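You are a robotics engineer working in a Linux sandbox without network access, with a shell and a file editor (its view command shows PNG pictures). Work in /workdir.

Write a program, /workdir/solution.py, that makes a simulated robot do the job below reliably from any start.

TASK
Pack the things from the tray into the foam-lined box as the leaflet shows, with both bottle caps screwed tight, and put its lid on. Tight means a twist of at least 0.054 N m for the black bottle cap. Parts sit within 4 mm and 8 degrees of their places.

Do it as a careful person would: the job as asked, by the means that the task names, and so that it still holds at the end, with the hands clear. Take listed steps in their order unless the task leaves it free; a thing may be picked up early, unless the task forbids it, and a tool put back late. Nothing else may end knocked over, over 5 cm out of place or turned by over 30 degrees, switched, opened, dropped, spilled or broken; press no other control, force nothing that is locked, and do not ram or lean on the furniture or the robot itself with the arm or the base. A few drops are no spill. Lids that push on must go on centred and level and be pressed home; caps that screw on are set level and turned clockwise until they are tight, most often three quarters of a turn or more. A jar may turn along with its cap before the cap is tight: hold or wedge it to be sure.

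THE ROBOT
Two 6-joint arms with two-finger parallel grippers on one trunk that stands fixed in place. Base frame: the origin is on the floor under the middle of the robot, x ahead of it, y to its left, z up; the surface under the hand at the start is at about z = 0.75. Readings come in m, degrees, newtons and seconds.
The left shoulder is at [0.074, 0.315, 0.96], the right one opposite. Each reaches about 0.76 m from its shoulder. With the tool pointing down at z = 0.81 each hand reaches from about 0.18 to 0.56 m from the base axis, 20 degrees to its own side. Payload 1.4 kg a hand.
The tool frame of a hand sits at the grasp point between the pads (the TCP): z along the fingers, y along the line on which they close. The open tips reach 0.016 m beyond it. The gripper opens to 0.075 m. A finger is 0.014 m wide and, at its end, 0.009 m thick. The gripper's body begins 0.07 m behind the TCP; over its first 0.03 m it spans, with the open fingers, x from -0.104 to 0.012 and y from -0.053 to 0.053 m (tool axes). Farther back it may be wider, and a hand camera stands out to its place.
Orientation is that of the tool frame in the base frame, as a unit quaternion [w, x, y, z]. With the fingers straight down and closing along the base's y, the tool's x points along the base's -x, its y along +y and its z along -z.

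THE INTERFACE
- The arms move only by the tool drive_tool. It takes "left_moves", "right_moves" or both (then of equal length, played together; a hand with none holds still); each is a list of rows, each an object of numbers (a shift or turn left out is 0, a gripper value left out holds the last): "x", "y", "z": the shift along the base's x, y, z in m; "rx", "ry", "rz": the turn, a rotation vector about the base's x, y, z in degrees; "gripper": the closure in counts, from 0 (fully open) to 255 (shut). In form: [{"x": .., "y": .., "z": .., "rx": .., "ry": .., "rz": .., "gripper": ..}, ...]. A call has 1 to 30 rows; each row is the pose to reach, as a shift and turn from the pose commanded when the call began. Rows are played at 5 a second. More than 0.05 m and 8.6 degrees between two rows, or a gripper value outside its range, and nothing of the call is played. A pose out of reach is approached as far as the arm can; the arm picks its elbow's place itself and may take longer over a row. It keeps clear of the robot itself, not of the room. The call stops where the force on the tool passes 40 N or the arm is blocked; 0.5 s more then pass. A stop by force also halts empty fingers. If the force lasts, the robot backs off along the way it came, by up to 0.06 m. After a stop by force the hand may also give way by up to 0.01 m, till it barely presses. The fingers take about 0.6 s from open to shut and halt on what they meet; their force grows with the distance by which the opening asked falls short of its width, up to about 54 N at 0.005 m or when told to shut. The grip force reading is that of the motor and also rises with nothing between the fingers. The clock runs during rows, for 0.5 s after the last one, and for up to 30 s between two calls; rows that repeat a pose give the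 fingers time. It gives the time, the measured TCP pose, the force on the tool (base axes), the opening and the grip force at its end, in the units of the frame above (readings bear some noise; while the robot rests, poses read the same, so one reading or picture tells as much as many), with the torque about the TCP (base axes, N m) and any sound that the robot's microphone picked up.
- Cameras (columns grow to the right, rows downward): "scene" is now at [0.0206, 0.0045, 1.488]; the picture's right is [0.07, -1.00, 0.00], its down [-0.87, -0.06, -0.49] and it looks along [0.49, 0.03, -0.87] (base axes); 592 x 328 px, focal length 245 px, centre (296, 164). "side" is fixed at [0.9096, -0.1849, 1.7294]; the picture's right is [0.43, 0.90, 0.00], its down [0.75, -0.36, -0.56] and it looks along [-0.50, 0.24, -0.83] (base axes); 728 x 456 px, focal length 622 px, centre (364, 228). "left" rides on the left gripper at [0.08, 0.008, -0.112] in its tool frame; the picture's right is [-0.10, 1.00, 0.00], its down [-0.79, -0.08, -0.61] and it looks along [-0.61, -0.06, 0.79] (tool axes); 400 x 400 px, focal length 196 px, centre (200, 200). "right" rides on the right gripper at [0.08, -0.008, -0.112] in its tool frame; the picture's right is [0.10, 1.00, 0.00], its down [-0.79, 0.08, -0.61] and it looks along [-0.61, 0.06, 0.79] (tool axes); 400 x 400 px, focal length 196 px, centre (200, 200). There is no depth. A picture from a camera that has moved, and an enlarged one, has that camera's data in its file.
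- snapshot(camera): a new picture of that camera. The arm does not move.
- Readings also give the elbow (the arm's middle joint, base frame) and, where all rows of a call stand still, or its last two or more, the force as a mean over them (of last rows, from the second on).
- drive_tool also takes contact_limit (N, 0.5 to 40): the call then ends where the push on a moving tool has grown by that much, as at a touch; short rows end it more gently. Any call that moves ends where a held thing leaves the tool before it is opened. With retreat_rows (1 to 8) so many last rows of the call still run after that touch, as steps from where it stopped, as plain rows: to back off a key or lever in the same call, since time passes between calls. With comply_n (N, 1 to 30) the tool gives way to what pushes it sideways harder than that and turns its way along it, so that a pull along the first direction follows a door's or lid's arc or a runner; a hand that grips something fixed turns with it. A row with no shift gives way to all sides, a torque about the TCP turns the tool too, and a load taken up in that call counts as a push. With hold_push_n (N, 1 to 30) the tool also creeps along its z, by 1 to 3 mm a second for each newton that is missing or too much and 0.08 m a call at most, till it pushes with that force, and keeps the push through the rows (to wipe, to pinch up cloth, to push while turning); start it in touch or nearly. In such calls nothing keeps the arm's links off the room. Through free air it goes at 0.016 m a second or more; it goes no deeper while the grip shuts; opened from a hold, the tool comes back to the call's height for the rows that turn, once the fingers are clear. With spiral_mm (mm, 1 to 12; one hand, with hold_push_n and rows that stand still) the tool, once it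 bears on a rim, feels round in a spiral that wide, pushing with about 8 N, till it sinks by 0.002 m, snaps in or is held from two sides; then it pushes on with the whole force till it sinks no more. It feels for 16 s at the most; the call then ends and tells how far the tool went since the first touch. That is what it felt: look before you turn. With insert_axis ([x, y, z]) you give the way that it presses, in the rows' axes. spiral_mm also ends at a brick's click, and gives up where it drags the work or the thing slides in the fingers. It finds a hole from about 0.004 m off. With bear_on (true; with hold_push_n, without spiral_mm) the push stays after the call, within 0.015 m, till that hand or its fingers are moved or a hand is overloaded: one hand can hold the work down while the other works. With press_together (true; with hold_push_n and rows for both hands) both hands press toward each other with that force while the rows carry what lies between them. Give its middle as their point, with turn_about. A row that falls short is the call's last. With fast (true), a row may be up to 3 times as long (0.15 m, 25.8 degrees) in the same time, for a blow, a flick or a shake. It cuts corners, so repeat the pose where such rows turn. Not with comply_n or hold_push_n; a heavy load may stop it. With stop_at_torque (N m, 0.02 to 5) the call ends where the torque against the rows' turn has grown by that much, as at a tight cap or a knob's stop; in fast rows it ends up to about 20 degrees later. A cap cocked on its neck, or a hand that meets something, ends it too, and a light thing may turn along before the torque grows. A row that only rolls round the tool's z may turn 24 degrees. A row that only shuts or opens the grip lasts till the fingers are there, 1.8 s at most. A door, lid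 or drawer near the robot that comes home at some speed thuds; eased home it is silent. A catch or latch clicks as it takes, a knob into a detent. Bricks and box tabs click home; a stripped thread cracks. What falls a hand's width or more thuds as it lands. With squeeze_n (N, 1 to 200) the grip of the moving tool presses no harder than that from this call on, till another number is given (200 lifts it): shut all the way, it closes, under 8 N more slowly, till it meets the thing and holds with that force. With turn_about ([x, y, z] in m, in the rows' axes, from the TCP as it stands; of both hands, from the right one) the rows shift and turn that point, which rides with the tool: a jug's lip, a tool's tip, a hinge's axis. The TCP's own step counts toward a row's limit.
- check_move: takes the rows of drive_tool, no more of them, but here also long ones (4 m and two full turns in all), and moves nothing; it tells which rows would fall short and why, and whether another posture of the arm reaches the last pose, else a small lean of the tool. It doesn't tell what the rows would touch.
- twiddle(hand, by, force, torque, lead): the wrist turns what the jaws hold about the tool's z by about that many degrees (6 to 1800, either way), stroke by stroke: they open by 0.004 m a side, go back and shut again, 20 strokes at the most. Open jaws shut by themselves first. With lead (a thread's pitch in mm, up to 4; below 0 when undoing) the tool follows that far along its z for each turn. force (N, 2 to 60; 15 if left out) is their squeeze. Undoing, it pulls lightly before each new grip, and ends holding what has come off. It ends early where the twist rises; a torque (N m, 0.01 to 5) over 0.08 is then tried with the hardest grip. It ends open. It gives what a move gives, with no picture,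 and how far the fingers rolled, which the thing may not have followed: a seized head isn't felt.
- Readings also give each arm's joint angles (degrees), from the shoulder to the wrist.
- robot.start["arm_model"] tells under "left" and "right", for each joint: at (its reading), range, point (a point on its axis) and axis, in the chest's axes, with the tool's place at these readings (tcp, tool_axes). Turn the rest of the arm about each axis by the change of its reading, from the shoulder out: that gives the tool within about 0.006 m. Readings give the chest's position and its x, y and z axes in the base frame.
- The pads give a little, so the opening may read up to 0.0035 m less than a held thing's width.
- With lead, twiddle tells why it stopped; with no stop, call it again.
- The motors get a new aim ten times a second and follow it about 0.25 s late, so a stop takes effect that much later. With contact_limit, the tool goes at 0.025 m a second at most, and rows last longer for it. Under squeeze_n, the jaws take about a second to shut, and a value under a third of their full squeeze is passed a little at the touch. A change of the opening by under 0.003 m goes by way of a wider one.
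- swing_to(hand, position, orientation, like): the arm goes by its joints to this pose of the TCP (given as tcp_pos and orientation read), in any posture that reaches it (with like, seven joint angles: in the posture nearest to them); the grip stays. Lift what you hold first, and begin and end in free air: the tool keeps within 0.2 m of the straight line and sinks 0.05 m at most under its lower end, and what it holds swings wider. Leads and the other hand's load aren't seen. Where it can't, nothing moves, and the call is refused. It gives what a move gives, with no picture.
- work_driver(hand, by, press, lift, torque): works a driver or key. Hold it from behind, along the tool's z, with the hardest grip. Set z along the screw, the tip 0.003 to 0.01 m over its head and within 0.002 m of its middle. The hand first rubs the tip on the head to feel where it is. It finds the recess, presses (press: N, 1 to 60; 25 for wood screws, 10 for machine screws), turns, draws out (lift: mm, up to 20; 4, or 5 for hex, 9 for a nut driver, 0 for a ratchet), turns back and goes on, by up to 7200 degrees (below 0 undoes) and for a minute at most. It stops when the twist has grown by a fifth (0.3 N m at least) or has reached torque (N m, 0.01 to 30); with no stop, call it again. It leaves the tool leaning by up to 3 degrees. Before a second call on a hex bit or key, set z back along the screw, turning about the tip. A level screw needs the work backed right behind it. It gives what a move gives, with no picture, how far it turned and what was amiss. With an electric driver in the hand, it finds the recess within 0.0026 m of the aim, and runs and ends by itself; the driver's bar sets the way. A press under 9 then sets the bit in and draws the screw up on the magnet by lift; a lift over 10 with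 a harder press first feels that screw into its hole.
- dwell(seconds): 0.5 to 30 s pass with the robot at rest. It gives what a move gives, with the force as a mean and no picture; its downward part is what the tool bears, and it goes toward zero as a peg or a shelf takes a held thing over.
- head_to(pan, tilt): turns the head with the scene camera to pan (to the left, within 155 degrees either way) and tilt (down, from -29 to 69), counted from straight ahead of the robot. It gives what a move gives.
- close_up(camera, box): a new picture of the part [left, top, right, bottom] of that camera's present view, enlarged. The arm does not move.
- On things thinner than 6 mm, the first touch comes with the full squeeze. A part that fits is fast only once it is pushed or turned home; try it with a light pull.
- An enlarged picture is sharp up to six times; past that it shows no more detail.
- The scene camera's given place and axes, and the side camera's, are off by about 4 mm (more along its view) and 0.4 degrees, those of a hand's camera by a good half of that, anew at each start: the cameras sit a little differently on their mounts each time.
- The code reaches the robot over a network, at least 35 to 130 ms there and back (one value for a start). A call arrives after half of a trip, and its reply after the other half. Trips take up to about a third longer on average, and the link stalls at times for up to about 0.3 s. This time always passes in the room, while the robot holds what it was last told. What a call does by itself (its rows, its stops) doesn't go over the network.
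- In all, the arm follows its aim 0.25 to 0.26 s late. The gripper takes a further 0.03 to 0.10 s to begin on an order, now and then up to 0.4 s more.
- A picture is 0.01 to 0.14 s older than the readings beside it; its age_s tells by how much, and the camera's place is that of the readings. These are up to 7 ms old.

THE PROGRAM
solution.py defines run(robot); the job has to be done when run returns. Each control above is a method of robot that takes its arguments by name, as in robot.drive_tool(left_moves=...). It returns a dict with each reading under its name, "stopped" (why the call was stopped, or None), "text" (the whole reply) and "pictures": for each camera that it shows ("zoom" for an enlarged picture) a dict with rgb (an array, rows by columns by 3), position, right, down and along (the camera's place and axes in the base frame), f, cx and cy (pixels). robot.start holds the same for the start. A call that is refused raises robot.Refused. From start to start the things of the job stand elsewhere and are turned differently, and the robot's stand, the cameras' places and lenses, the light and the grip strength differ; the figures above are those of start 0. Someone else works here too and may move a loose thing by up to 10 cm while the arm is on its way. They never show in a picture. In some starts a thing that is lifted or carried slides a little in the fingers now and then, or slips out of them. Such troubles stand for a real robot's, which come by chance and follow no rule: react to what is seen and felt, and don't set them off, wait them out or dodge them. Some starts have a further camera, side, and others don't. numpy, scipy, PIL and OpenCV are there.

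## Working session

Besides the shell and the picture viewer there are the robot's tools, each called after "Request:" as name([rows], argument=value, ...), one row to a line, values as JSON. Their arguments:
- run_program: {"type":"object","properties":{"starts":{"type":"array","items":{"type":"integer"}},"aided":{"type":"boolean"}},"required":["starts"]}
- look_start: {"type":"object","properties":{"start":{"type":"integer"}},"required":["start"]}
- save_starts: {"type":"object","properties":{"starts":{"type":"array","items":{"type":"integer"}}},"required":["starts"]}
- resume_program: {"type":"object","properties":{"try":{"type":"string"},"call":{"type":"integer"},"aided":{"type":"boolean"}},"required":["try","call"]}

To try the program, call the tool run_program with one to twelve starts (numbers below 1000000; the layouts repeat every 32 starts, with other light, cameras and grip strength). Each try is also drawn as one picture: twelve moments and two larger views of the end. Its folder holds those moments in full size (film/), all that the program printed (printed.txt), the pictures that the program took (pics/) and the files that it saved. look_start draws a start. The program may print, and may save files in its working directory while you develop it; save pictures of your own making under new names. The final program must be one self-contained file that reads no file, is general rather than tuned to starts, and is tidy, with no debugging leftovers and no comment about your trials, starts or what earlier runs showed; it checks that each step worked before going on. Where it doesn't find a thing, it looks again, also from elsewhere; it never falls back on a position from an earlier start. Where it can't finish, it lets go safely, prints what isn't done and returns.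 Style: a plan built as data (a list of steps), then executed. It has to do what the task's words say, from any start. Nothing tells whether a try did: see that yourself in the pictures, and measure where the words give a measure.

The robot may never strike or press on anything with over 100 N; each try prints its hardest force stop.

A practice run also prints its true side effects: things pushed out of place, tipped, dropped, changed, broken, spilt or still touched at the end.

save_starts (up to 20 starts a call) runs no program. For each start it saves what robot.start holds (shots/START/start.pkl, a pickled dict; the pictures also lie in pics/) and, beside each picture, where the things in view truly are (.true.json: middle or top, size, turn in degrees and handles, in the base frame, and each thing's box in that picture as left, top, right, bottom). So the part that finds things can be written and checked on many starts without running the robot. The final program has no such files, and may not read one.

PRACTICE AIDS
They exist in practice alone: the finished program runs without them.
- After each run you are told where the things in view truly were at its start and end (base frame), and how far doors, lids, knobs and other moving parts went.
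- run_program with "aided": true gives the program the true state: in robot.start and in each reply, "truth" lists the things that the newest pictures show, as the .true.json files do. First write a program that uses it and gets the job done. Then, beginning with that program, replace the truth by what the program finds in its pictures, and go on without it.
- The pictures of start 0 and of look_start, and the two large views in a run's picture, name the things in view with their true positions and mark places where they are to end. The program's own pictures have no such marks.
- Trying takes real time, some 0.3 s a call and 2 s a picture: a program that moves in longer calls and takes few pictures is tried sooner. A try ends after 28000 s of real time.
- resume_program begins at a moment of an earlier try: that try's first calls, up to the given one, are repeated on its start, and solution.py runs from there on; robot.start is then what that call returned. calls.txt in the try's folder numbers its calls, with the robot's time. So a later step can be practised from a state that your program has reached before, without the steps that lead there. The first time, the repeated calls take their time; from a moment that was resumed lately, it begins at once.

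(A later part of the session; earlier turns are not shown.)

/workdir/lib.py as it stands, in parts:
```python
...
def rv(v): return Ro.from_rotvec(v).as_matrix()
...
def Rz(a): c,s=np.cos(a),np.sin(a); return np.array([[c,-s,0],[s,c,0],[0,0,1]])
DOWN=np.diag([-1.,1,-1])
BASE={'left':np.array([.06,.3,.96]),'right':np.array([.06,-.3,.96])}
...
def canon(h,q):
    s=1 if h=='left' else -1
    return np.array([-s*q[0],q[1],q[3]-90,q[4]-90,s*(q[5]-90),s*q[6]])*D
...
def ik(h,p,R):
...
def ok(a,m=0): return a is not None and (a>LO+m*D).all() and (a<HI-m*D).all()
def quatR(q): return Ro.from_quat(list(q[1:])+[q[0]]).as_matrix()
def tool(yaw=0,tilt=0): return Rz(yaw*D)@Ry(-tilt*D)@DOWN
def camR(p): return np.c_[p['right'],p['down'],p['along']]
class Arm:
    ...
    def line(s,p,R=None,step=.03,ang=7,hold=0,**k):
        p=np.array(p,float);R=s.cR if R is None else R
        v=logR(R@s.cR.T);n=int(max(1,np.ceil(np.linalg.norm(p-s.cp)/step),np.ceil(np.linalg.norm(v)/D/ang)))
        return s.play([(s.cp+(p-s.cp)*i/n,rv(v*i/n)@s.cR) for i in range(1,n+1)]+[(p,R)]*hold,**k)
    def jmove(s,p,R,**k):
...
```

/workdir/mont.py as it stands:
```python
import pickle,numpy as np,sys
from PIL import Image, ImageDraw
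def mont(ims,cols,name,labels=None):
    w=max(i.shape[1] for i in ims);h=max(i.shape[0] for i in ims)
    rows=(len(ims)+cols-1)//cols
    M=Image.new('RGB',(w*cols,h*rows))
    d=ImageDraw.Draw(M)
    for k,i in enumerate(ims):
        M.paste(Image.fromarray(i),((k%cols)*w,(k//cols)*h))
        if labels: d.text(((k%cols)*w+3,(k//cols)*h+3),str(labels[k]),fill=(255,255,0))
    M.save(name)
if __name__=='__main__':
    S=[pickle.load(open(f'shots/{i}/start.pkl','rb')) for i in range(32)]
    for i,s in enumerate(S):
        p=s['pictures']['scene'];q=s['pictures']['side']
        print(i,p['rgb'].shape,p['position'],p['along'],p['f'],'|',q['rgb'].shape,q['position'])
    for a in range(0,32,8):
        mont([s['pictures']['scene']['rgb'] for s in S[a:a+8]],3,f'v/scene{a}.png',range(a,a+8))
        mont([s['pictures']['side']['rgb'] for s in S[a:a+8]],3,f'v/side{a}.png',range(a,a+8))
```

Request:
run_program(starts=[7])

```text
start 7: the program ran to its end; ended at 39 s after 40 calls; force stops 0; side effects: none; picture: runs/005_start7/film.png
truly, at the start (base frame, m): foam-lined travel box middle [0.413, -0.06, 0.795], turned -84.0 degrees; brown bath oil bottle middle [0.348, 0.232, 0.785], turned -157.0 degrees; teal mouthwash bottle middle [0.443, 0.21, 0.785], turned -14.0 degrees; blue travel battery middle [0.618, 0.433, 0.783], turned -5.0 degrees; blue travel battery middle [0.623, 0.195, 0.787], turned -90.0 degrees; pink soap carton middle [0.513, 0.279, 0.782], turned 138.0 degrees; black travel adaptor middle [0.587, 0.334, 0.785], turned -8.0 degrees; white mat heater middle [0.71, 0.29, 0.786], turned -68.0 degrees; orange cube charger middle [0.492, 0.214, 0.782], turned 22.0 degrees; white cable reel middle [0.535, 0.166,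 0.784], turned 80.0 degrees; red cable reel middle [0.466, 0.341, 0.784], turned 43.0 degrees; white shower gel tube middle [0.538, 0.231, 0.792], turned 106.0 degrees; green hand cream tube middle [0.373, 0.373, 0.792], turned 141.0 degrees; yellow plaster carton middle [0.617, 0.284, 0.779], turned 3.0 degrees; purple cotton bud carton middle [0.575, 0.144, 0.79], turned -18.0 degrees; beige thread carton middle [0.431, 0.298, 0.777], turned -90.0 degrees
truly, at the end (base frame, m): foam-lined travel box middle [0.413, -0.06, 0.795], turned -84.0 degrees; brown bath oil bottle middle [0.348, 0.232, 0.785], turned -157.0 degrees; teal mouthwash bottle middle [0.443, 0.21, 0.785], turned -14.0 degrees; blue travel battery middle [0.618, 0.433, 0.783], turned -5.0 degrees; blue travel battery middle [0.623, 0.195, 0.787], turned -90.0 degrees; pink soap carton middle [0.513, 0.279, 0.782], turned 138.0 degrees; black travel adaptor middle [0.587, 0.334, 0.785], turned -8.0 degrees; white mat heater middle [0.71, 0.29, 0.786], turned -68.0 degrees; orange cube charger middle [0.492, 0.214, 0.782], turned 22.0 degrees; white cable reel middle [0.535, 0.166, 0.784], turned 80.0 degrees; red cable reel middle [0.466, 0.341, 0.784], turned 43.0 degrees; white shower gel tube middle [0.538, 0.231, 0.792], turned 106.0 degrees; green hand cream tube middle [0.373, 0.373, 0.792], turned 141.0 degrees; yellow plaster carton middle [0.617, 0.284, 0.779], turned 3.0 degrees; purple cotton bud carton middle [0.575, 0.144, 0.79], turned -18.0 degrees; beige thread carton middle [0.431, 0.298, 0.777], turned -90.0 degrees
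['Refused', 'start']
move 1.3s 5.0
box snap 0.7s ['stopped', 'text', 'taken', 'pictures'] 0.112 err [-0.6 -1.9  0.8] [0.1146 0.2292 0.2292] [-0.7 -0.6 -0.7]
no (0.36, -0.06, 0.92) 0 -20
no (0.36, -0.06, 0.92) 30 -10
move 2.0s 8.0
box snap 0.8s ['stopped', 'text', 'taken', 'pictures'] 0.117 err [-0.6 -1.9  1. ] [-0.081   0.081  -0.4862] [-1.3 -1.3 -1.3]
move 0.6s 9.1
box snap 0.7s ['stopped', 'text', 'taken', 'pictures'] 0.117 err [ 0.9  0.2 -1.4] [-0.3782  0.0317 -0.241 ] [3.  2.5 0.8]
move 1.3s 10.8
box snap 0.9s ['stopped', 'text', 'taken', 'pictures'] 0.131 err [ 0.1 -0.   2.2] [0.2558 0.0154 0.0015] [2.8 1.4 0.2]
move 1.9s 13.9
box snap 0.9s ['stopped', 'text', 'taken', 'pictures'] 0.136 err [-0.1  0.8 -1.2] [-0.162   0.2807  0.4546] [1.2 1.7 0.4]
move 1.2s 15.7
box snap 0.7s ['stopped', 'text', 'taken', 'pictures'] 0.138 err [ 0.8 -1.9 -2.1] [-0.1501  0.3849  0.3633] [-3.2 -2.4 -1.6]
move 1.4s 18.1
box snap 1.1s ['stopped', 'text', 'taken', 'pictures'] 0.118 err [-1.1  1.3  1.8] [ 0.2583  0.13   -0.3226] [3.5 1.3 0.4]
0 0.0752
grip snap 0.7s ['stopped', 'text', 'taken', 'pictures'] 0.141 err [ 2.   0.8 -1.4] [-0.3438 -0.      0.1146] [-0.1  0.8 -0.4]
128 0.0371
grip snap 0.5s ['stopped', 'text', 'taken', 'pictures'] 0.131 err [ 1.8  0.9 -1.3] [-0.3438 -0.      0.2292] [ 0.8 -0.4  0. ]
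255 0.0
grip snap 0.7s ['stopped', 'text', 'taken', 'pictures'] 0.13 err [ 1.8  0.9 -1.3] [-0.3438 -0.      0.2292] [-0.5  0.2 -0.3]
tray snap 0.6s ['stopped', 'text', 'taken', 'pictures'] 0.128 err [-1.2  0.5  0.5] [-0.3438  0.2292  0.2292] [-2.3  1.7 -1.4]
tray snap 0.8s ['stopped', 'text', 'taken', 'pictures'] 0.118 err [-2.4 -1.9 -1.4] [-0.2292  0.1146  0.2292] [-4.5 -0.1 -1.6]
tray snap 0.7s ['stopped', 'text', 'taken', 'pictures'] 0.118 err [ 26.8  -0.9 -14.6] [-0.4517 -6.5602  0.0796] [ 1.9  0.3 -0.5]
tray snap 1.0s ['stopped', 'text', 'taken', 'pictures'] 0.111 err [-0.6 -1.8 -1.6] [-0.4851  0.3817 -0.5102] [-0.9 -0.7 -0.2]
no (0.36, -0.02, 0.93) -30 0
box snap 0.7s ['stopped', 'text', 'taken', 'pictures'] 0.126 err [ 25.1 -26.5  -0.3] [-6.5695 -6.0829  0.3244] [-1.6  2.1 -2.3]
box snap 0.9s ['stopped', 'text', 'taken', 'pictures'] 0.116 err [-1.3 -0.3  0.2] [0.3691 0.0939 0.0658] [ 2.9 -4.7  1.3]
box snap 0.7s ['stopped', 'text', 'taken', 'pictures'] 0.121 err [ 21.4 -19.9  -1. ] [-4.8163 -5.1604 -0.5734] [ 2.3 -1.3 -0.9]
```

```bash
cd /workdir; d=$(ls -d runs/* | tail -1); echo $d; ls $d $d/pics | tr '\n' ' '; cat $d/printed.txt
```

```text
runs/005_start7
runs/005_start7: calls.txt film film.png log.pkl pics printed.txt solution.py  runs/005_start7/pics: 000_left.json 000_left.png 000_right.json 000_right.png 000_scene.json 000_scene.png 000_side.json 000_side.png 002_zoom.json 002_zoom.png 003_zoom.json 003_zoom.png 004_zoom.json 004_zoom.png 005_zoom.json 005_zoom.png 007_right.json 007_right.png 010_right.json 010_right.png 012_right.json 012_right.png 015_right.json 015_right.png 017_right.json 017_right.png 019_right.json 019_right.png 022_right.json 022_right.png 025_right.json 025_right.png 027_right.json 027_right.png 030_right.json 030_right.png 032_left.json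 032_left.png 034_left.json 034_left.png 036_left.json 036_left.png 039_left.json 039_left.png 041_left.json 041_left.png 044_left.json 044_left.png 046_left.json 046_left.png ['Refused', 'start']
move 1.3s 5.0
box snap 0.7s ['stopped', 'text', 'taken', 'pictures'] 0.112 err [-0.6 -1.9  0.8] [0.1146 0.2292 0.2292] [-0.7 -0.6 -0.7]
no (0.36, -0.06, 0.92) 0 -20
no (0.36, -0.06, 0.92) 30 -10
move 2.0s 8.0
box snap 0.8s ['stopped', 'text', 'taken', 'pictures'] 0.117 err [-0.6 -1.9  1. ] [-0.081   0.081  -0.4862] [-1.3 -1.3 -1.3]
move 0.6s 9.1
box snap 0.7s ['stopped', 'text', 'taken', 'pictures'] 0.117 err [ 0.9  0.2 -1.4] [-0.3782  0.0317 -0.241 ] [3.  2.5 0.8]
move 1.3s 10.8
box snap 0.9s ['stopped', 'text', 'taken', 'pictures'] 0.131 err [ 0.1 -0.   2.2] [0.2558 0.0154 0.0015] [2.8 1.4 0.2]
move 1.9s 13.9
box snap 0.9s ['stopped', 'text', 'taken', 'pictures'] 0.136 err [-0.1  0.8 -1.2] [-0.162   0.2807  0.4546] [1.2 1.7 0.4]
move 1.2s 15.7
box snap 0.7s ['stopped', 'text', 'taken', 'pictures'] 0.138 err [ 0.8 -1.9 -2.1] [-0.1501  0.3849  0.3633] [-3.2 -2.4 -1.6]
move 1.4s 18.1
box snap 1.1s ['stopped', 'text', 'taken', 'pictures'] 0.118 err [-1.1  1.3  1.8] [ 0.2583  0.13   -0.3226] [3.5 1.3 0.4]
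0 0.0752
grip snap 0.7s ['stopped', 'text', 'taken', 'pictures'] 0.141 err [ 2.   0.8 -1.4] [-0.3438 -0.      0.1146] [-0.1  0.8 -0.4]
128 0.0371
grip snap 0.5s ['stopped', 'text', 'taken', 'pictures'] 0.131 err [ 1.8  0.9 -1.3] [-0.3438 -0.      0.2292] [ 0.8 -0.4  0. ]
255 0.0
grip snap 0.7s ['stopped', 'text', 'taken', 'pictures'] 0.13 err [ 1.8  0.9 -1.3] [-0.3438 -0.      0.2292] [-0.5  0.2 -0.3]
tray snap 0.6s ['stopped', 'text', 'taken', 'pictures'] 0.128 err [-1.2  0.5  0.5] [-0.3438  0.2292  0.2292] [-2.3  1.7 -1.4]
tray snap 0.8s ['stopped', 'text', 'taken', 'pictures'] 0.118 err [-2.4 -1.9 -1.4] [-0.2292  0.1146  0.2292] [-4.5 -0.1 -1.6]
tray snap 0.7s ['stopped', 'text', 'taken', 'pictures'] 0.118 err [ 26.8  -0.9 -14.6] [-0.4517 -6.5602  0.0796] [ 1.9  0.3 -0.5]
tray snap 1.0s ['stopped', 'text', 'taken', 'pictures'] 0.111 err [-0.6 -1.8 -1.6] [-0.4851  0.3817 -0.5102] [-0.9 -0.7 -0.2]
no (0.36, -0.02, 0.93) -30 0
box snap 0.7s ['stopped', 'text', 'taken', 'pictures'] 0.126 err [ 25.1 -26.5  -0.3] [-6.5695 -6.0829  0.3244] [-1.6  2.1 -2.3]
box snap 0.9s ['stopped', 'text', 'taken', 'pictures'] 0.116 err [-1.3 -0.3  0.2] [0.3691 0.0939 0.0658] [ 2.9 -4.7  1.3]
box snap 0.7s ['stopped', 'text', 'taken', 'pictures'] 0.121 err [ 21.4 -19.9  -1. ] [-4.8163 -5.1604 -0.5734] [ 2.3 -1.3 -0.9]
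```

```bash
cd /workdir; python3 -c "
from lib import *
from mont import *
log=pickle.load(open('runs/005_start7/log.pkl','rb'))
for e in log:
    print(e['tag'],e['h'],ik(e['h'],e['cp'],e['cR'])/D,canon(e['h'],e['rd'][e['h']+'_joint angles'])/D)
print(log[12]['rd']['text'])
print(log[14]['rd']['text'][-600:])
mont([e['pic']['rgb'] for e in log],5,'v/a.png',range(30))
L=lambda n:np.array(Image.open(f'runs/005_start7/pics/{n:03d}_zoom.png').convert('RGB'))
mont([L(i) for i in (2,3,4,5)],2,'v/b.png')
"
```

```text
box right [ 34.9025  33.9567 -22.7687 -11.188    0.     -34.9025] [ 34.7  33.7 -22.5 -11.1   0.2 -34.4]
box right [ 39.8718  40.3512 -28.6598 -11.6914  -0.      50.1282] [ 39.7  40.1 -28.4 -11.5   0.1  49.8]
box right [ 30.3978  25.3607  -6.321  -26.761   12.8994  58.7281] [ 30.5  25.8  -6.7 -26.7  12.5  58.5]
box right [ 36.0555  49.3883 -37.5484 -11.84    -0.      23.9445] [ 36.   49.2 -37.6 -11.7   0.1  24.1]
box right [ 28.7049  43.5483 -27.2778 -16.2705   0.     -58.7049] [ 28.8  44.3 -28.2 -15.7  -0.  -58.4]
box right [  30.2422   38.2254  -18.2985  -19.927     0.     -100.2422] [ 30.   38.7 -18.6 -19.7   0.1 -99.7]
box right [ 30.0741  47.819  -35.7161 -20.7787  -4.9921 -29.6952] [ 30.2  47.7 -36.  -20.4  -4.9 -30.1]
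grip right [ -9.985    3.5068  10.9821 -14.489    0.       9.985 ] [ -9.6   3.8  10.9 -14.9  -0.3   9.7]
grip right [ -9.985    3.5068  10.9821 -14.489    0.       9.985 ] [ -9.5   3.8  10.9 -14.8  -0.3   9.7]
grip right [ -9.985    3.5068  10.9821 -14.489    0.       9.985 ] [ -9.5   3.8  10.9 -14.8  -0.3   9.7]
tray left [ -6.6325  17.5002   8.0371 -25.5373   0.       6.6325] [ -6.4  17.3   8.1 -25.3  -0.3   6.6]
tray left [ -5.1479  41.1043 -27.6552 -13.4491  -0.       5.1479] [ -5.3  40.7 -26.5 -14.   -0.3   5.5]
tray left [ -5.7359  36.3982 -13.1224  -3.3681  -1.9589   5.3921] [ -5.5  36.9 -13.5 -10.1  -1.8   5.3]
tray left [ -0.2635  32.8487  -9.6211 -23.2277  -0.      60.2635] [ -0.4  33.2  -9.8 -23.1  -0.5  59.9]
box left [-47.07    49.4378 -44.4858  -4.9519  -0.     -42.93  ] [-47.   49.2 -44.4 -13.7   0.1 -42.6]
box left [-42.8945  49.8146 -38.9623 -24.7664 -14.511  -45.3254] [-43.1  49.9 -39.3 -24.3 -14.3 -45.2]
box left [-39.4945  49.6404 -42.5589  -7.0815   0.      39.4945] [-39.6  49.5 -42.7 -14.   -0.4  39. ]
t: 28.4
left_tcp_pos: [0.3868, 0.2591, 0.9054]
left_orientation: [-0.117, 0.0, 0.993, -0.004]
left_ft_force: [1.9, 0.3, -0.5]
left_ft_torque: [-0.05, -0.36, -0.03]
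left_opening: 0.0749
left_finger_force: 0.0
left_joint angles: [5.5, 36.9, 0.0, 76.5, 79.9, 88.2, 5.3]
left_elbow: [0.2379, 0.2828, 1.1716]
right_tcp_pos: [0.3017, -0.3491, 0.9786]
right_orientation: [0.0, -0.002, 1.0, -0.003]
right_ft_force: [1.0, -0.2, -0.2]
right_ft_torque: [-0.05, -0.03, -0.01]
right_opening: 0.0
right_finger_force: 43.6
right_joint angles: [-9.6, 3.8, 0.0, 101.0, 75.2, 90.3, -9.7]
right_elbow: [0.0983, -0.3068, 1.222]
left joints allow a turn about the tool's z of: [130.0, -110.0]
chest position: [-0.0, -0.0, 0.9601]
chest axes: [[1.0, 0.0, 0.0], [0.0, 1.0, 0.0], [0.0, 0.0, 1.0]]
ening: 0.0749
left_finger_force: 0.1
left_joint angles: [47.0, 49.2, 0.0, 45.6, 76.3, 90.1, -42.6]
left_elbow: [0.2125, 0.1397, 1.1351]
right_tcp_pos: [0.3016, -0.3492, 0.9786]
right_orientation: [0.0, -0.002, 1.0, -0.003]
right_ft_force: [0.6, -0.6, 0.2]
right_ft_torque: [-0.04, 0.01, -0.01]
right_opening: 0.0
right_finger_force: 43.3
right_joint angles: [-9.6, 3.8, 0.0, 101.0, 75.2, 90.3, -9.7]
right_elbow: [0.0983, -0.3068, 1.222]
left joints allow a turn about the tool's z of: [70.0, -20.0]
chest position: [-0.0, -0.0, 0.9601]
chest axes: [[1.0, 0.0, 0.0], [0.0, 1.0, 0.0], [0.0, 0.0, 1.0]]
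```

View /workdir/v/a.png

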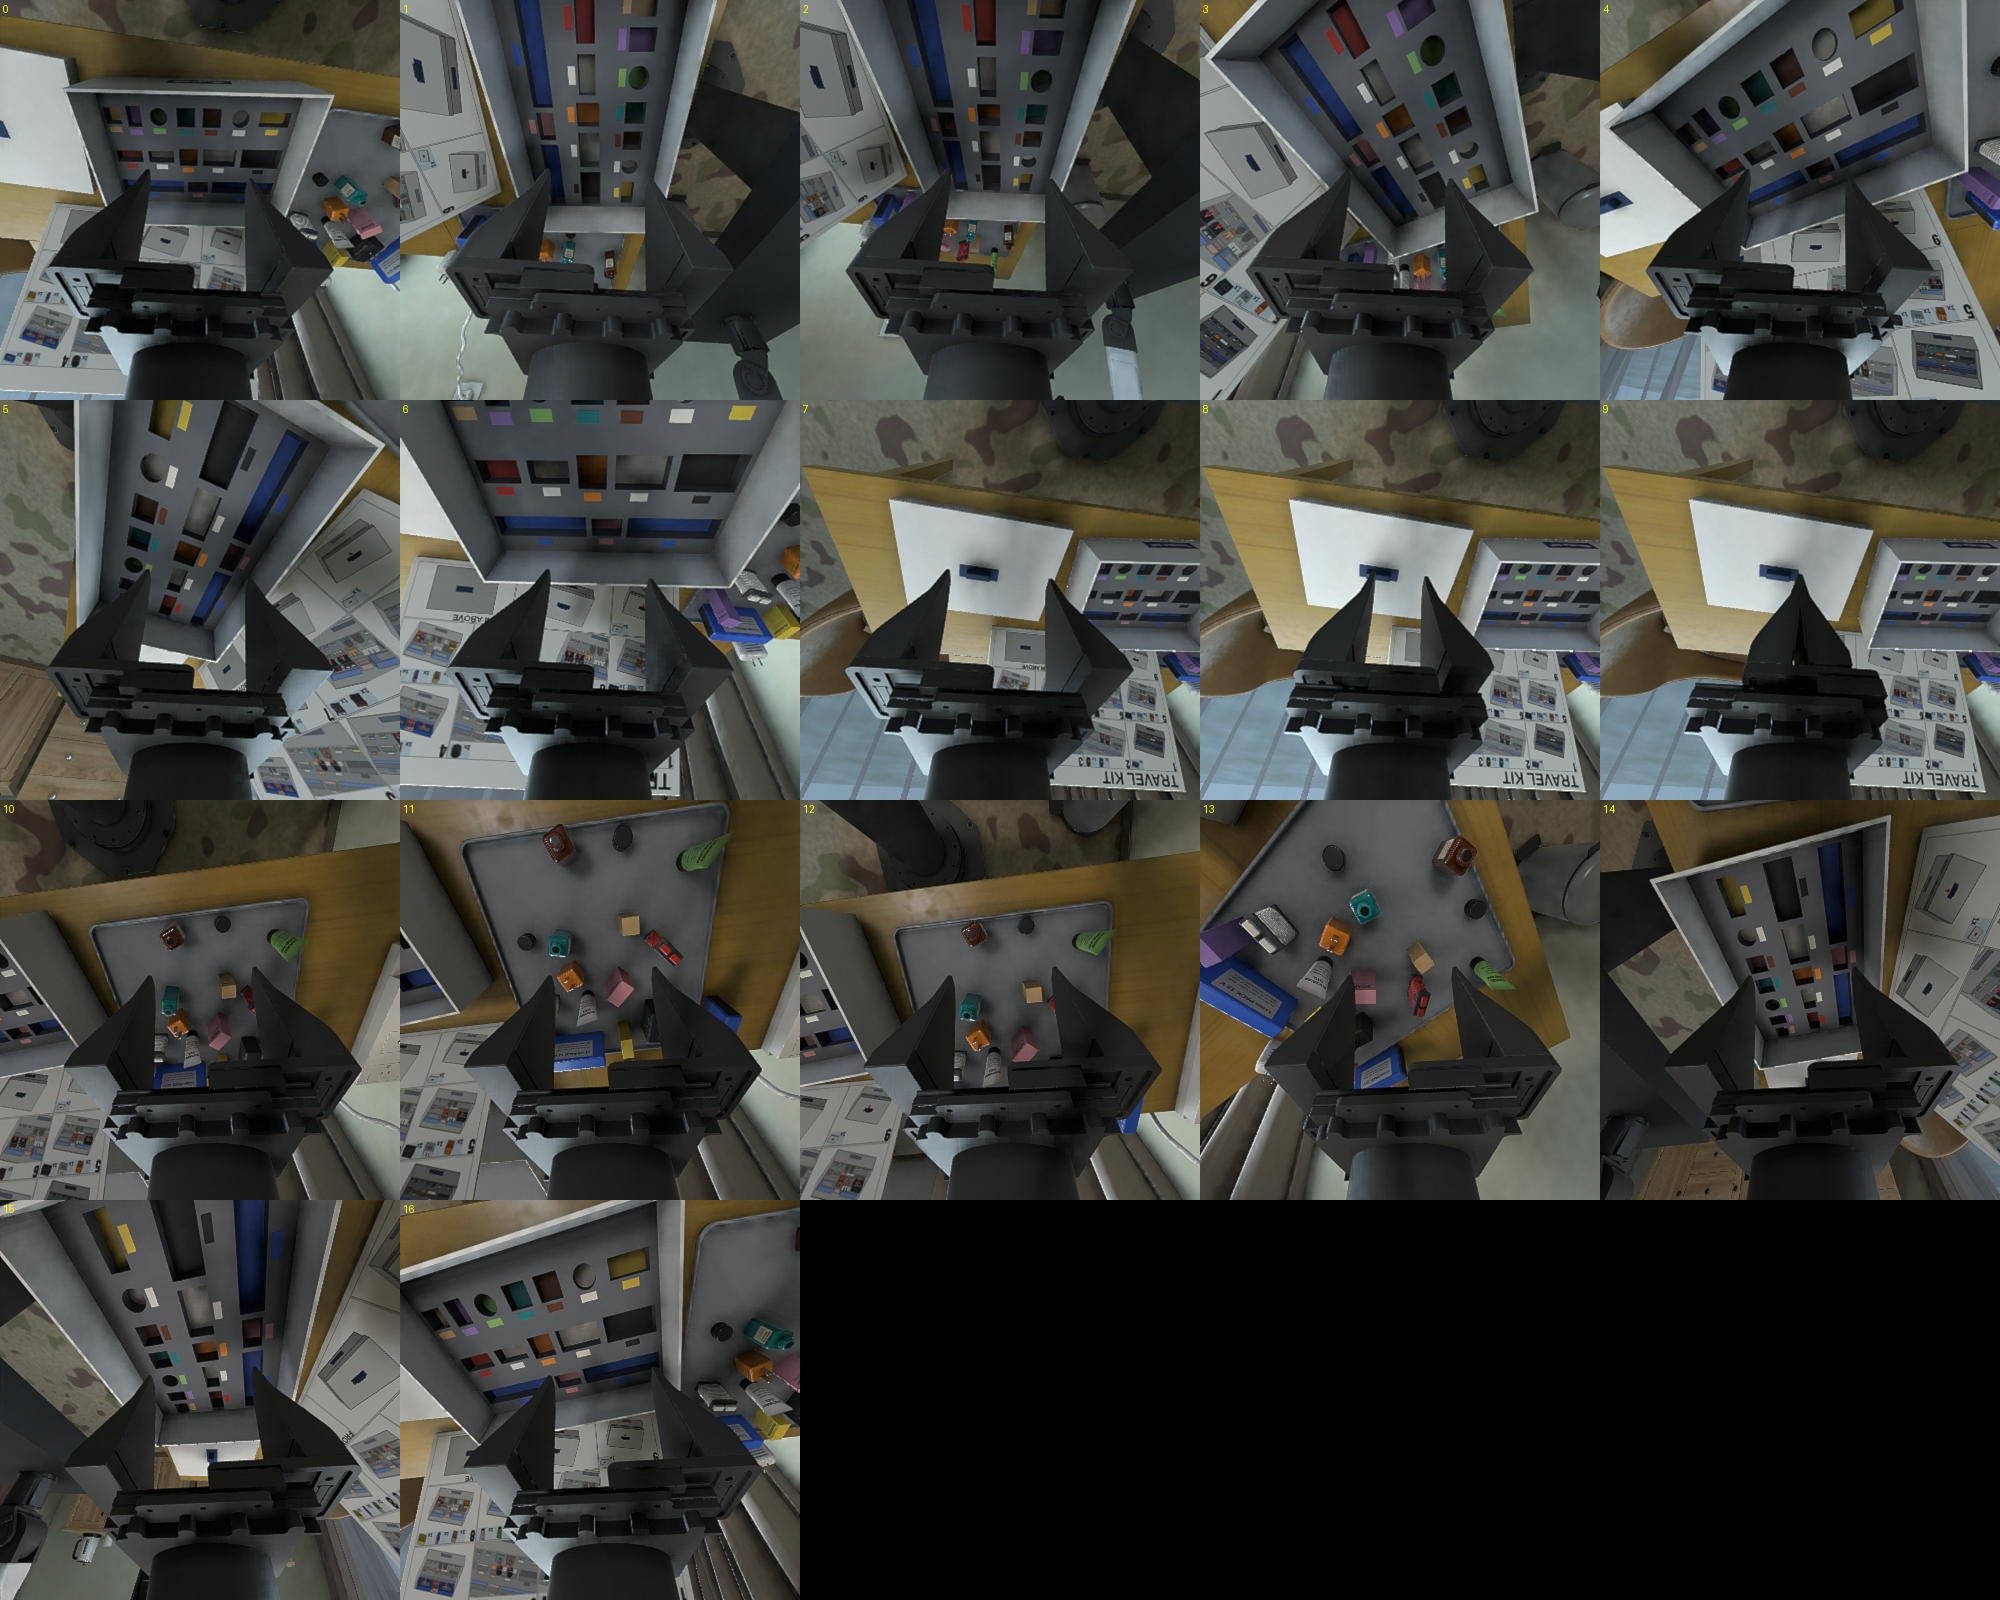

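```bash
cd /workdir; cat >> lib.py <<'E'
import json,cv2
from PIL import Image
def loadpic(f):
    p={k:np.array(v) if isinstance(v,list) else v for k,v in json.load(open(f+'.json')).items()};p['rgb']=np.array(Image.open(f+'.png').convert('RGB'));return p
def proj(p,X):
    Y=(np.asarray(X)-p['position'])@camR(p);return Y[...,:2]/Y[...,2:]*p['f']+[p['cx']-.5,p['cy']-.5]
def rect(p,o,ex,ey,nx,ny,res):
    i,j=np.meshgrid(np.arange(nx)-nx/2+.5,np.arange(ny)-ny/2+.5)
    X=np.array(o)+i[...,None]*res*np.array(ex)+j[...,None]*res*np.array(ey)
    uv=proj(p,X).astype(np.float32);return cv2.remap(p['rgb'],uv[...,0],uv[...,1],cv2.INTER_LINEAR)
E
python3 -c "
from lib import *
log=pickle.load(open('runs/005_start7/log.pkl','rb'))
for i in (12,14,16):
  print(log[i]['rd']['left_ft_torque'],log[i]['rd']['left_ft_force'])
R=Rz(-84*D)
out=np.zeros((1000,1450,3),np.uint8)
for n in (2,3,4,5):
    p=loadpic(f'runs/005_start7/pics/{n:03d}_zoom')
    r=rect(p,[.413,-.06,.785],R[:,0],-R[:,1],1450,1000,.0002)
    m=cv2.erode((r.max(2)>0).astype(np.uint8),np.ones((5,5)))>0
    out[m]=r[m]
out=np.clip(out*1.5,0,255).astype(np.uint8)
for x in range(-140,141,20): cv2.putText(out,str(x),(725+x*5,12),0,.4,(255,255,0));cv2.line(out,(725+x*5,0),(725+x*5,999),(255,255,0),1) if x==0 else None
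Image.fromarray(out).save('v/a.png')
"
```

```text
[-0.05, -0.36, -0.03] [1.9, 0.3, -0.5]
[-0.34, -0.27, 0.03] [-1.6, 2.1, -2.3]
[-0.21, -0.19, -0.06] [2.3, -1.3, -0.9]
```

View /workdir/v/a.png

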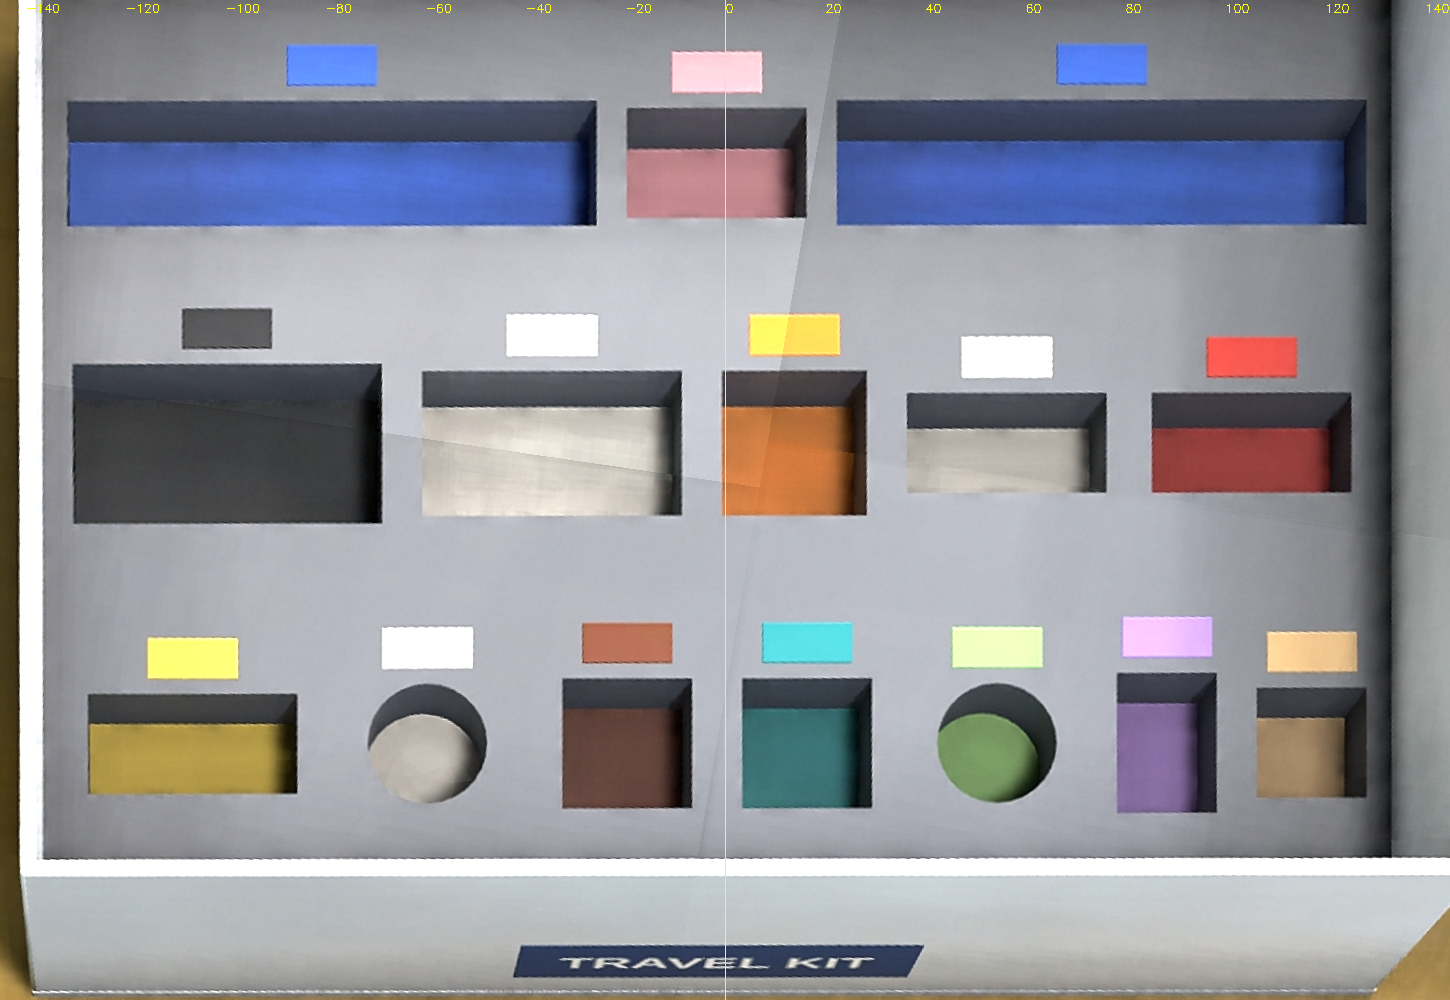

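```bash
cd /workdir; cat > solution.py <<'E'
import sys,time;sys.path.insert(0,'/workdir')
from lib import *
def run(robot):
    R=Arm(robot,'right');L=Arm(robot,'left');log=[]
    box=[t for t in robot.start['truth'] if 'box' in t['name']][0];B=np.array(box['centre'])
    def snap(A,tag,cam=None,box=None):
        cam=cam or A.h
        r=robot.snapshot(camera=cam) if box is None else robot.close_up(camera=cam,box=box)
        pic=list(r['pictures'].values())[0]
        log.append(dict(tag=tag,h=A.h,pic=pic,rd={k:v for k,v in A.last.items() if k!='pictures'},cp=A.cp,cR=A.cR))
    side=robot.start['pictures']['side']
    if side['position'][2]<1.2:
        p=np.array([.33,-.33,.98]);d=p-side['position'];az=np.arctan2(d[1],d[0])/D
        for yaw in (az-90,az):
          R.jmove(p,tool(yaw,0))
          for g in (0,255):
            R.line(R.cp,grip=g,hold=2)
            u=proj(side,R.p+[0,0,.06]);snap(R,'grip','side',[u[0]-130,u[1]-90,u[0]+130,u[1]+90])
    rng=np.random.default_rng(1)
    for A,O in ((R,L),(L,R)):
        O.jmove([.3,.4 if O is L else -.4,.98],tool(0,0))
        A.line(A.cp,grip=255)
        n=0;t0=time.time()
        while n<26:
            p=B+rng.uniform([-.15,-.2,0],[.12,.3 if A is L else .15,0]);p[2]=rng.uniform(.89,.97)
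            d=p-BASE[A.h];az=np.arctan2(d[1],d[0])
            Rr=Rz(az)@rv(np.array([rng.normal()*8,-rng.uniform(-10,35),0])*D)@Rz(rng.uniform(-115,115)*D)@DOWN
            a=ik(A.h,p,Rr)
            if not ok(a,2) or (p-Rr@[.044,0,.1663])[0]>B[0]+.08: continue
            c=p+Rr@[.08,0,-.112]
            if c[2]<.93 or c[0]>B[0]+.12 or c[0]<.2: continue
            v=Rr.T@(B-c);ang=np.arctan2(-v[0],v[2])/D
            if not(0<ang<35) or abs(np.arctan2(v[1],v[2]))>32*D: continue
            n+=1;A.jmove(p,Rr,grip=255);snap(A,'box')
        print(time.time()-t0)
    pickle.dump((log,box),open('log.pkl','wb'))
E
```

```text
(no output)
```

Request:
run_program(starts=[6,7,1], aided=true)

```text
start 6: the program ran to its end; ended at 184 s after 118 calls; force stops 0; side effects: none; picture: runs/006_start6/film.png
truly, at the start (base frame, m): foam-lined travel box middle [0.359, -0.034, 0.795], turned -104.0 degrees; brown bath oil bottle middle [0.332, 0.335, 0.785], turned -121.0 degrees; teal mouthwash bottle middle [0.517, 0.222, 0.785], turned -138.0 degrees; blue travel battery middle [0.511, 0.511, 0.761], turned -178.0 degrees; blue travel battery middle [0.573, 0.245, 0.787], turned -90.0 degrees; pink soap carton middle [0.557, 0.387, 0.782], turned 170.0 degrees; black travel adaptor middle [0.509, 0.41, 0.785], turned -90.0 degrees; white mat heater middle [0.509, 0.315, 0.79], turned -90.0 degrees; orange cube charger middle [0.448, 0.246, 0.782], turned 3.0 degrees; white cable reel middle [0.698, 0.255, 0.78], turned -129.0 degrees; red cable reel middle [0.327, 0.437, 0.784], turned 153.0 degrees; white shower gel tube middle [0.425, 0.351, 0.792], turned 10.0 degrees; green hand cream tube middle [0.575, 0.343, 0.792], turned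 25.0 degrees; yellow plaster carton middle [0.4, 0.297, 0.779], turned 80.0 degrees; purple cotton bud carton middle [0.376, 0.408, 0.79], turned -142.0 degrees; beige thread carton middle [0.446, 0.207, 0.777], turned 88.0 degrees
truly, at the end (base frame, m): foam-lined travel box middle [0.359, -0.034, 0.795], turned -104.0 degrees; brown bath oil bottle middle [0.332, 0.335, 0.785], turned -121.0 degrees; teal mouthwash bottle middle [0.517, 0.222, 0.785], turned -138.0 degrees; blue travel battery middle [0.511, 0.511, 0.761], turned -178.0 degrees; blue travel battery middle [0.573, 0.245, 0.787], turned -90.0 degrees; pink soap carton middle [0.557, 0.387, 0.782], turned 170.0 degrees; black travel adaptor middle [0.509, 0.41, 0.785], turned -90.0 degrees; white mat heater middle [0.509, 0.315, 0.79], turned -90.0 degrees; orange cube charger middle [0.448, 0.246, 0.782], turned 3.0 degrees; white cable reel middle [0.698, 0.255, 0.78], turned -129.0 degrees; red cable reel middle [0.327, 0.437, 0.784], turned 153.0 degrees; white shower gel tube middle [0.425, 0.351, 0.792], turned 10.0 degrees; green hand cream tube middle [0.575, 0.343, 0.792], turned 25.0 degrees; yellow plaster carton middle [0.4, 0.297, 0.779], turned 80.0 degrees; purple cotton bud carton middle [0.376, 0.408, 0.79], turned -142.0 degrees; beige thread carton middle [0.446, 0.207, 0.777], turned 88.0 degrees
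77.44672274589539
83.28470468521118

start 7: the program ran to its end; ended at 165 s after 108 calls; force stops 0; side effects: none; picture: runs/006_start7/film.png
truly, at the start (base frame, m): foam-lined travel box middle [0.413, -0.06, 0.795], turned -84.0 degrees; brown bath oil bottle middle [0.348, 0.232, 0.785], turned -157.0 degrees; teal mouthwash bottle middle [0.443, 0.21, 0.785], turned -14.0 degrees; blue travel battery middle [0.618, 0.433, 0.783], turned -5.0 degrees; blue travel battery middle [0.623, 0.195, 0.787], turned -90.0 degrees; pink soap carton middle [0.513, 0.279, 0.782], turned 138.0 degrees; black travel adaptor middle [0.587, 0.334, 0.785], turned -8.0 degrees; white mat heater middle [0.71, 0.29, 0.786], turned -68.0 degrees; orange cube charger middle [0.492, 0.214, 0.782], turned 22.0 degrees; white cable reel middle [0.535, 0.166, 0.784], turned 80.0 degrees; red cable reel middle [0.466, 0.341, 0.784], turned 43.0 degrees; white shower gel tube middle [0.538, 0.231, 0.792], turned 106.0 degrees; green hand cream tube middle [0.373, 0.373, 0.792], turned 141.0 degrees; yellow plaster carton middle [0.617, 0.284, 0.779], turned 3.0 degrees; purple cotton bud carton middle [0.575, 0.144, 0.79], turned -18.0 degrees; beige thread carton middle [0.431, 0.298, 0.777], turned -90.0 degrees
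truly, at the end (base frame, m): foam-lined travel box middle [0.413, -0.06, 0.795], turned -84.0 degrees; brown bath oil bottle middle [0.348, 0.232, 0.785], turned -157.0 degrees; teal mouthwash bottle middle [0.443, 0.21, 0.785], turned -14.0 degrees; blue travel battery middle [0.618, 0.433, 0.783], turned -5.0 degrees; blue travel battery middle [0.623, 0.195, 0.787], turned -90.0 degrees; pink soap carton middle [0.513, 0.279, 0.782], turned 138.0 degrees; black travel adaptor middle [0.587, 0.334, 0.785], turned -8.0 degrees; white mat heater middle [0.71, 0.29, 0.786], turned -68.0 degrees; orange cube charger middle [0.492, 0.214, 0.782], turned 22.0 degrees; white cable reel middle [0.535, 0.166, 0.784], turned 80.0 degrees; red cable reel middle [0.466, 0.341, 0.784], turned 43.0 degrees; white shower gel tube middle [0.538, 0.231, 0.792], turned 106.0 degrees; green hand cream tube middle [0.373, 0.373, 0.792], turned 141.0 degrees; yellow plaster carton middle [0.617, 0.284, 0.779], turned 3.0 degrees; purple cotton bud carton middle [0.575, 0.144, 0.79], turned -18.0 degrees; beige thread carton middle [0.431, 0.298, 0.777], turned -90.0 degrees
79.86339044570923
73.25566697120667

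start 1: the program ran to its end; ended at 166 s after 108 calls; force stops 0; side effects: none; picture: runs/006_start1/film.png
truly, at the start (base frame, m): foam-lined travel box middle [0.375, -0.053, 0.795], turned -84.0 degrees; brown bath oil bottle middle [0.545, 0.211, 0.785], turned -87.0 degrees; teal mouthwash bottle middle [0.485, 0.357, 0.785], turned -119.0 degrees; blue travel battery middle [0.519, 0.492, 0.783], turned 7.0 degrees; blue travel battery middle [0.533, 0.15, 0.787], turned -171.0 degrees; pink soap carton middle [0.451, 0.318, 0.782], turned 177.0 degrees; black travel adaptor middle [0.57, 0.374, 0.785], turned 20.0 degrees; white mat heater middle [0.493, 0.24, 0.79], turned -81.0 degrees; orange cube charger middle [0.558, 0.306, 0.782], turned -44.0 degrees; white cable reel middle [0.66, 0.195, 0.78], turned 118.0 degrees; red cable reel middle [0.437, 0.383, 0.784], turned 127.0 degrees; white shower gel tube middle [0.428, 0.268, 0.792], turned -119.0 degrees; green hand cream tube middle [0.35, 0.359, 0.792], turned -116.0 degrees; yellow plaster carton middle [0.553, 0.255, 0.779], turned 172.0 degrees; purple cotton bud carton middle [0.361, 0.229, 0.79], turned 171.0 degrees; beige thread carton middle [0.375, 0.135, 0.777], turned -36.0 degrees
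truly, at the end (base frame, m): foam-lined travel box middle [0.346, -0.105, 0.795], turned -85.0 degrees; brown bath oil bottle middle [0.545, 0.211, 0.785], turned -87.0 degrees; teal mouthwash bottle middle [0.485, 0.357, 0.785], turned -119.0 degrees; blue travel battery middle [0.519, 0.492, 0.783], turned 7.0 degrees; blue travel battery middle [0.533, 0.15, 0.787], turned -171.0 degrees; pink soap carton middle [0.451, 0.318, 0.782], turned 177.0 degrees; black travel adaptor middle [0.57, 0.374, 0.785], turned 20.0 degrees; white mat heater middle [0.493, 0.24, 0.79], turned -81.0 degrees; orange cube charger middle [0.558, 0.306, 0.782], turned -44.0 degrees; white cable reel middle [0.66, 0.195, 0.78], turned 118.0 degrees; red cable reel middle [0.437, 0.383, 0.784], turned 127.0 degrees; white shower gel tube middle [0.428, 0.268, 0.792], turned -119.0 degrees; green hand cream tube middle [0.35, 0.359, 0.792], turned -116.0 degrees; yellow plaster carton middle [0.553, 0.255, 0.779], turned 172.0 degrees; purple cotton bud carton middle [0.361, 0.229, 0.79], turned 171.0 degrees; beige thread carton middle [0.375, 0.135, 0.777], turned -36.0 degrees
77.78910541534424
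80.57488822937012
```

```bash
cd /workdir; ls -d runs/*
```

```text
runs/002_start1
runs/004_start7
runs/005_start7
runs/006_start1
runs/006_start6
runs/006_start7
```

```bash
cd /workdir; python3 -c "
from lib import *
from mont import *
log,box=pickle.load(open('runs/006_start6/log.pkl','rb'))
ims=[]
for k,e in enumerate(log[:4]):
    p=np.array(e['rd']['right_tcp_pos']);R=quatR(e['rd']['right_orientation'])
    ex=R[:,1] if k<2 else R[:,0]
    ex=R[:,int(np.argmin(np.abs((e['pic']['position']-p)@R)[:2]))]
    im=rect(e['pic'],p-R[:,2]*.07,ex,R[:,2],900,700,.0003);im=(255*(im/255.)**.55).astype(np.uint8)
    for v in range(-120,121,20):
        cv2.putText(im,str(v),(int(450+v/.3)-8,12),0,.4,(255,255,0));cv2.putText(im,str(v-70),(0,int(350+v/.3)+4),0,.4,(255,255,0))
    cv2.drawMarker(im,(450,int(350+70/.3)),(255,0,0))
    ims.append(im);print((e['pic']['position']-p)@R)
mont(ims,2,'v/a.png')
"
```

```text
[-0.0021 -0.679  -0.1477]
[-0.0007 -0.6789 -0.1488]
[ 0.6784 -0.0014 -0.1502]
[ 0.6784 -0.0026 -0.1502]
```

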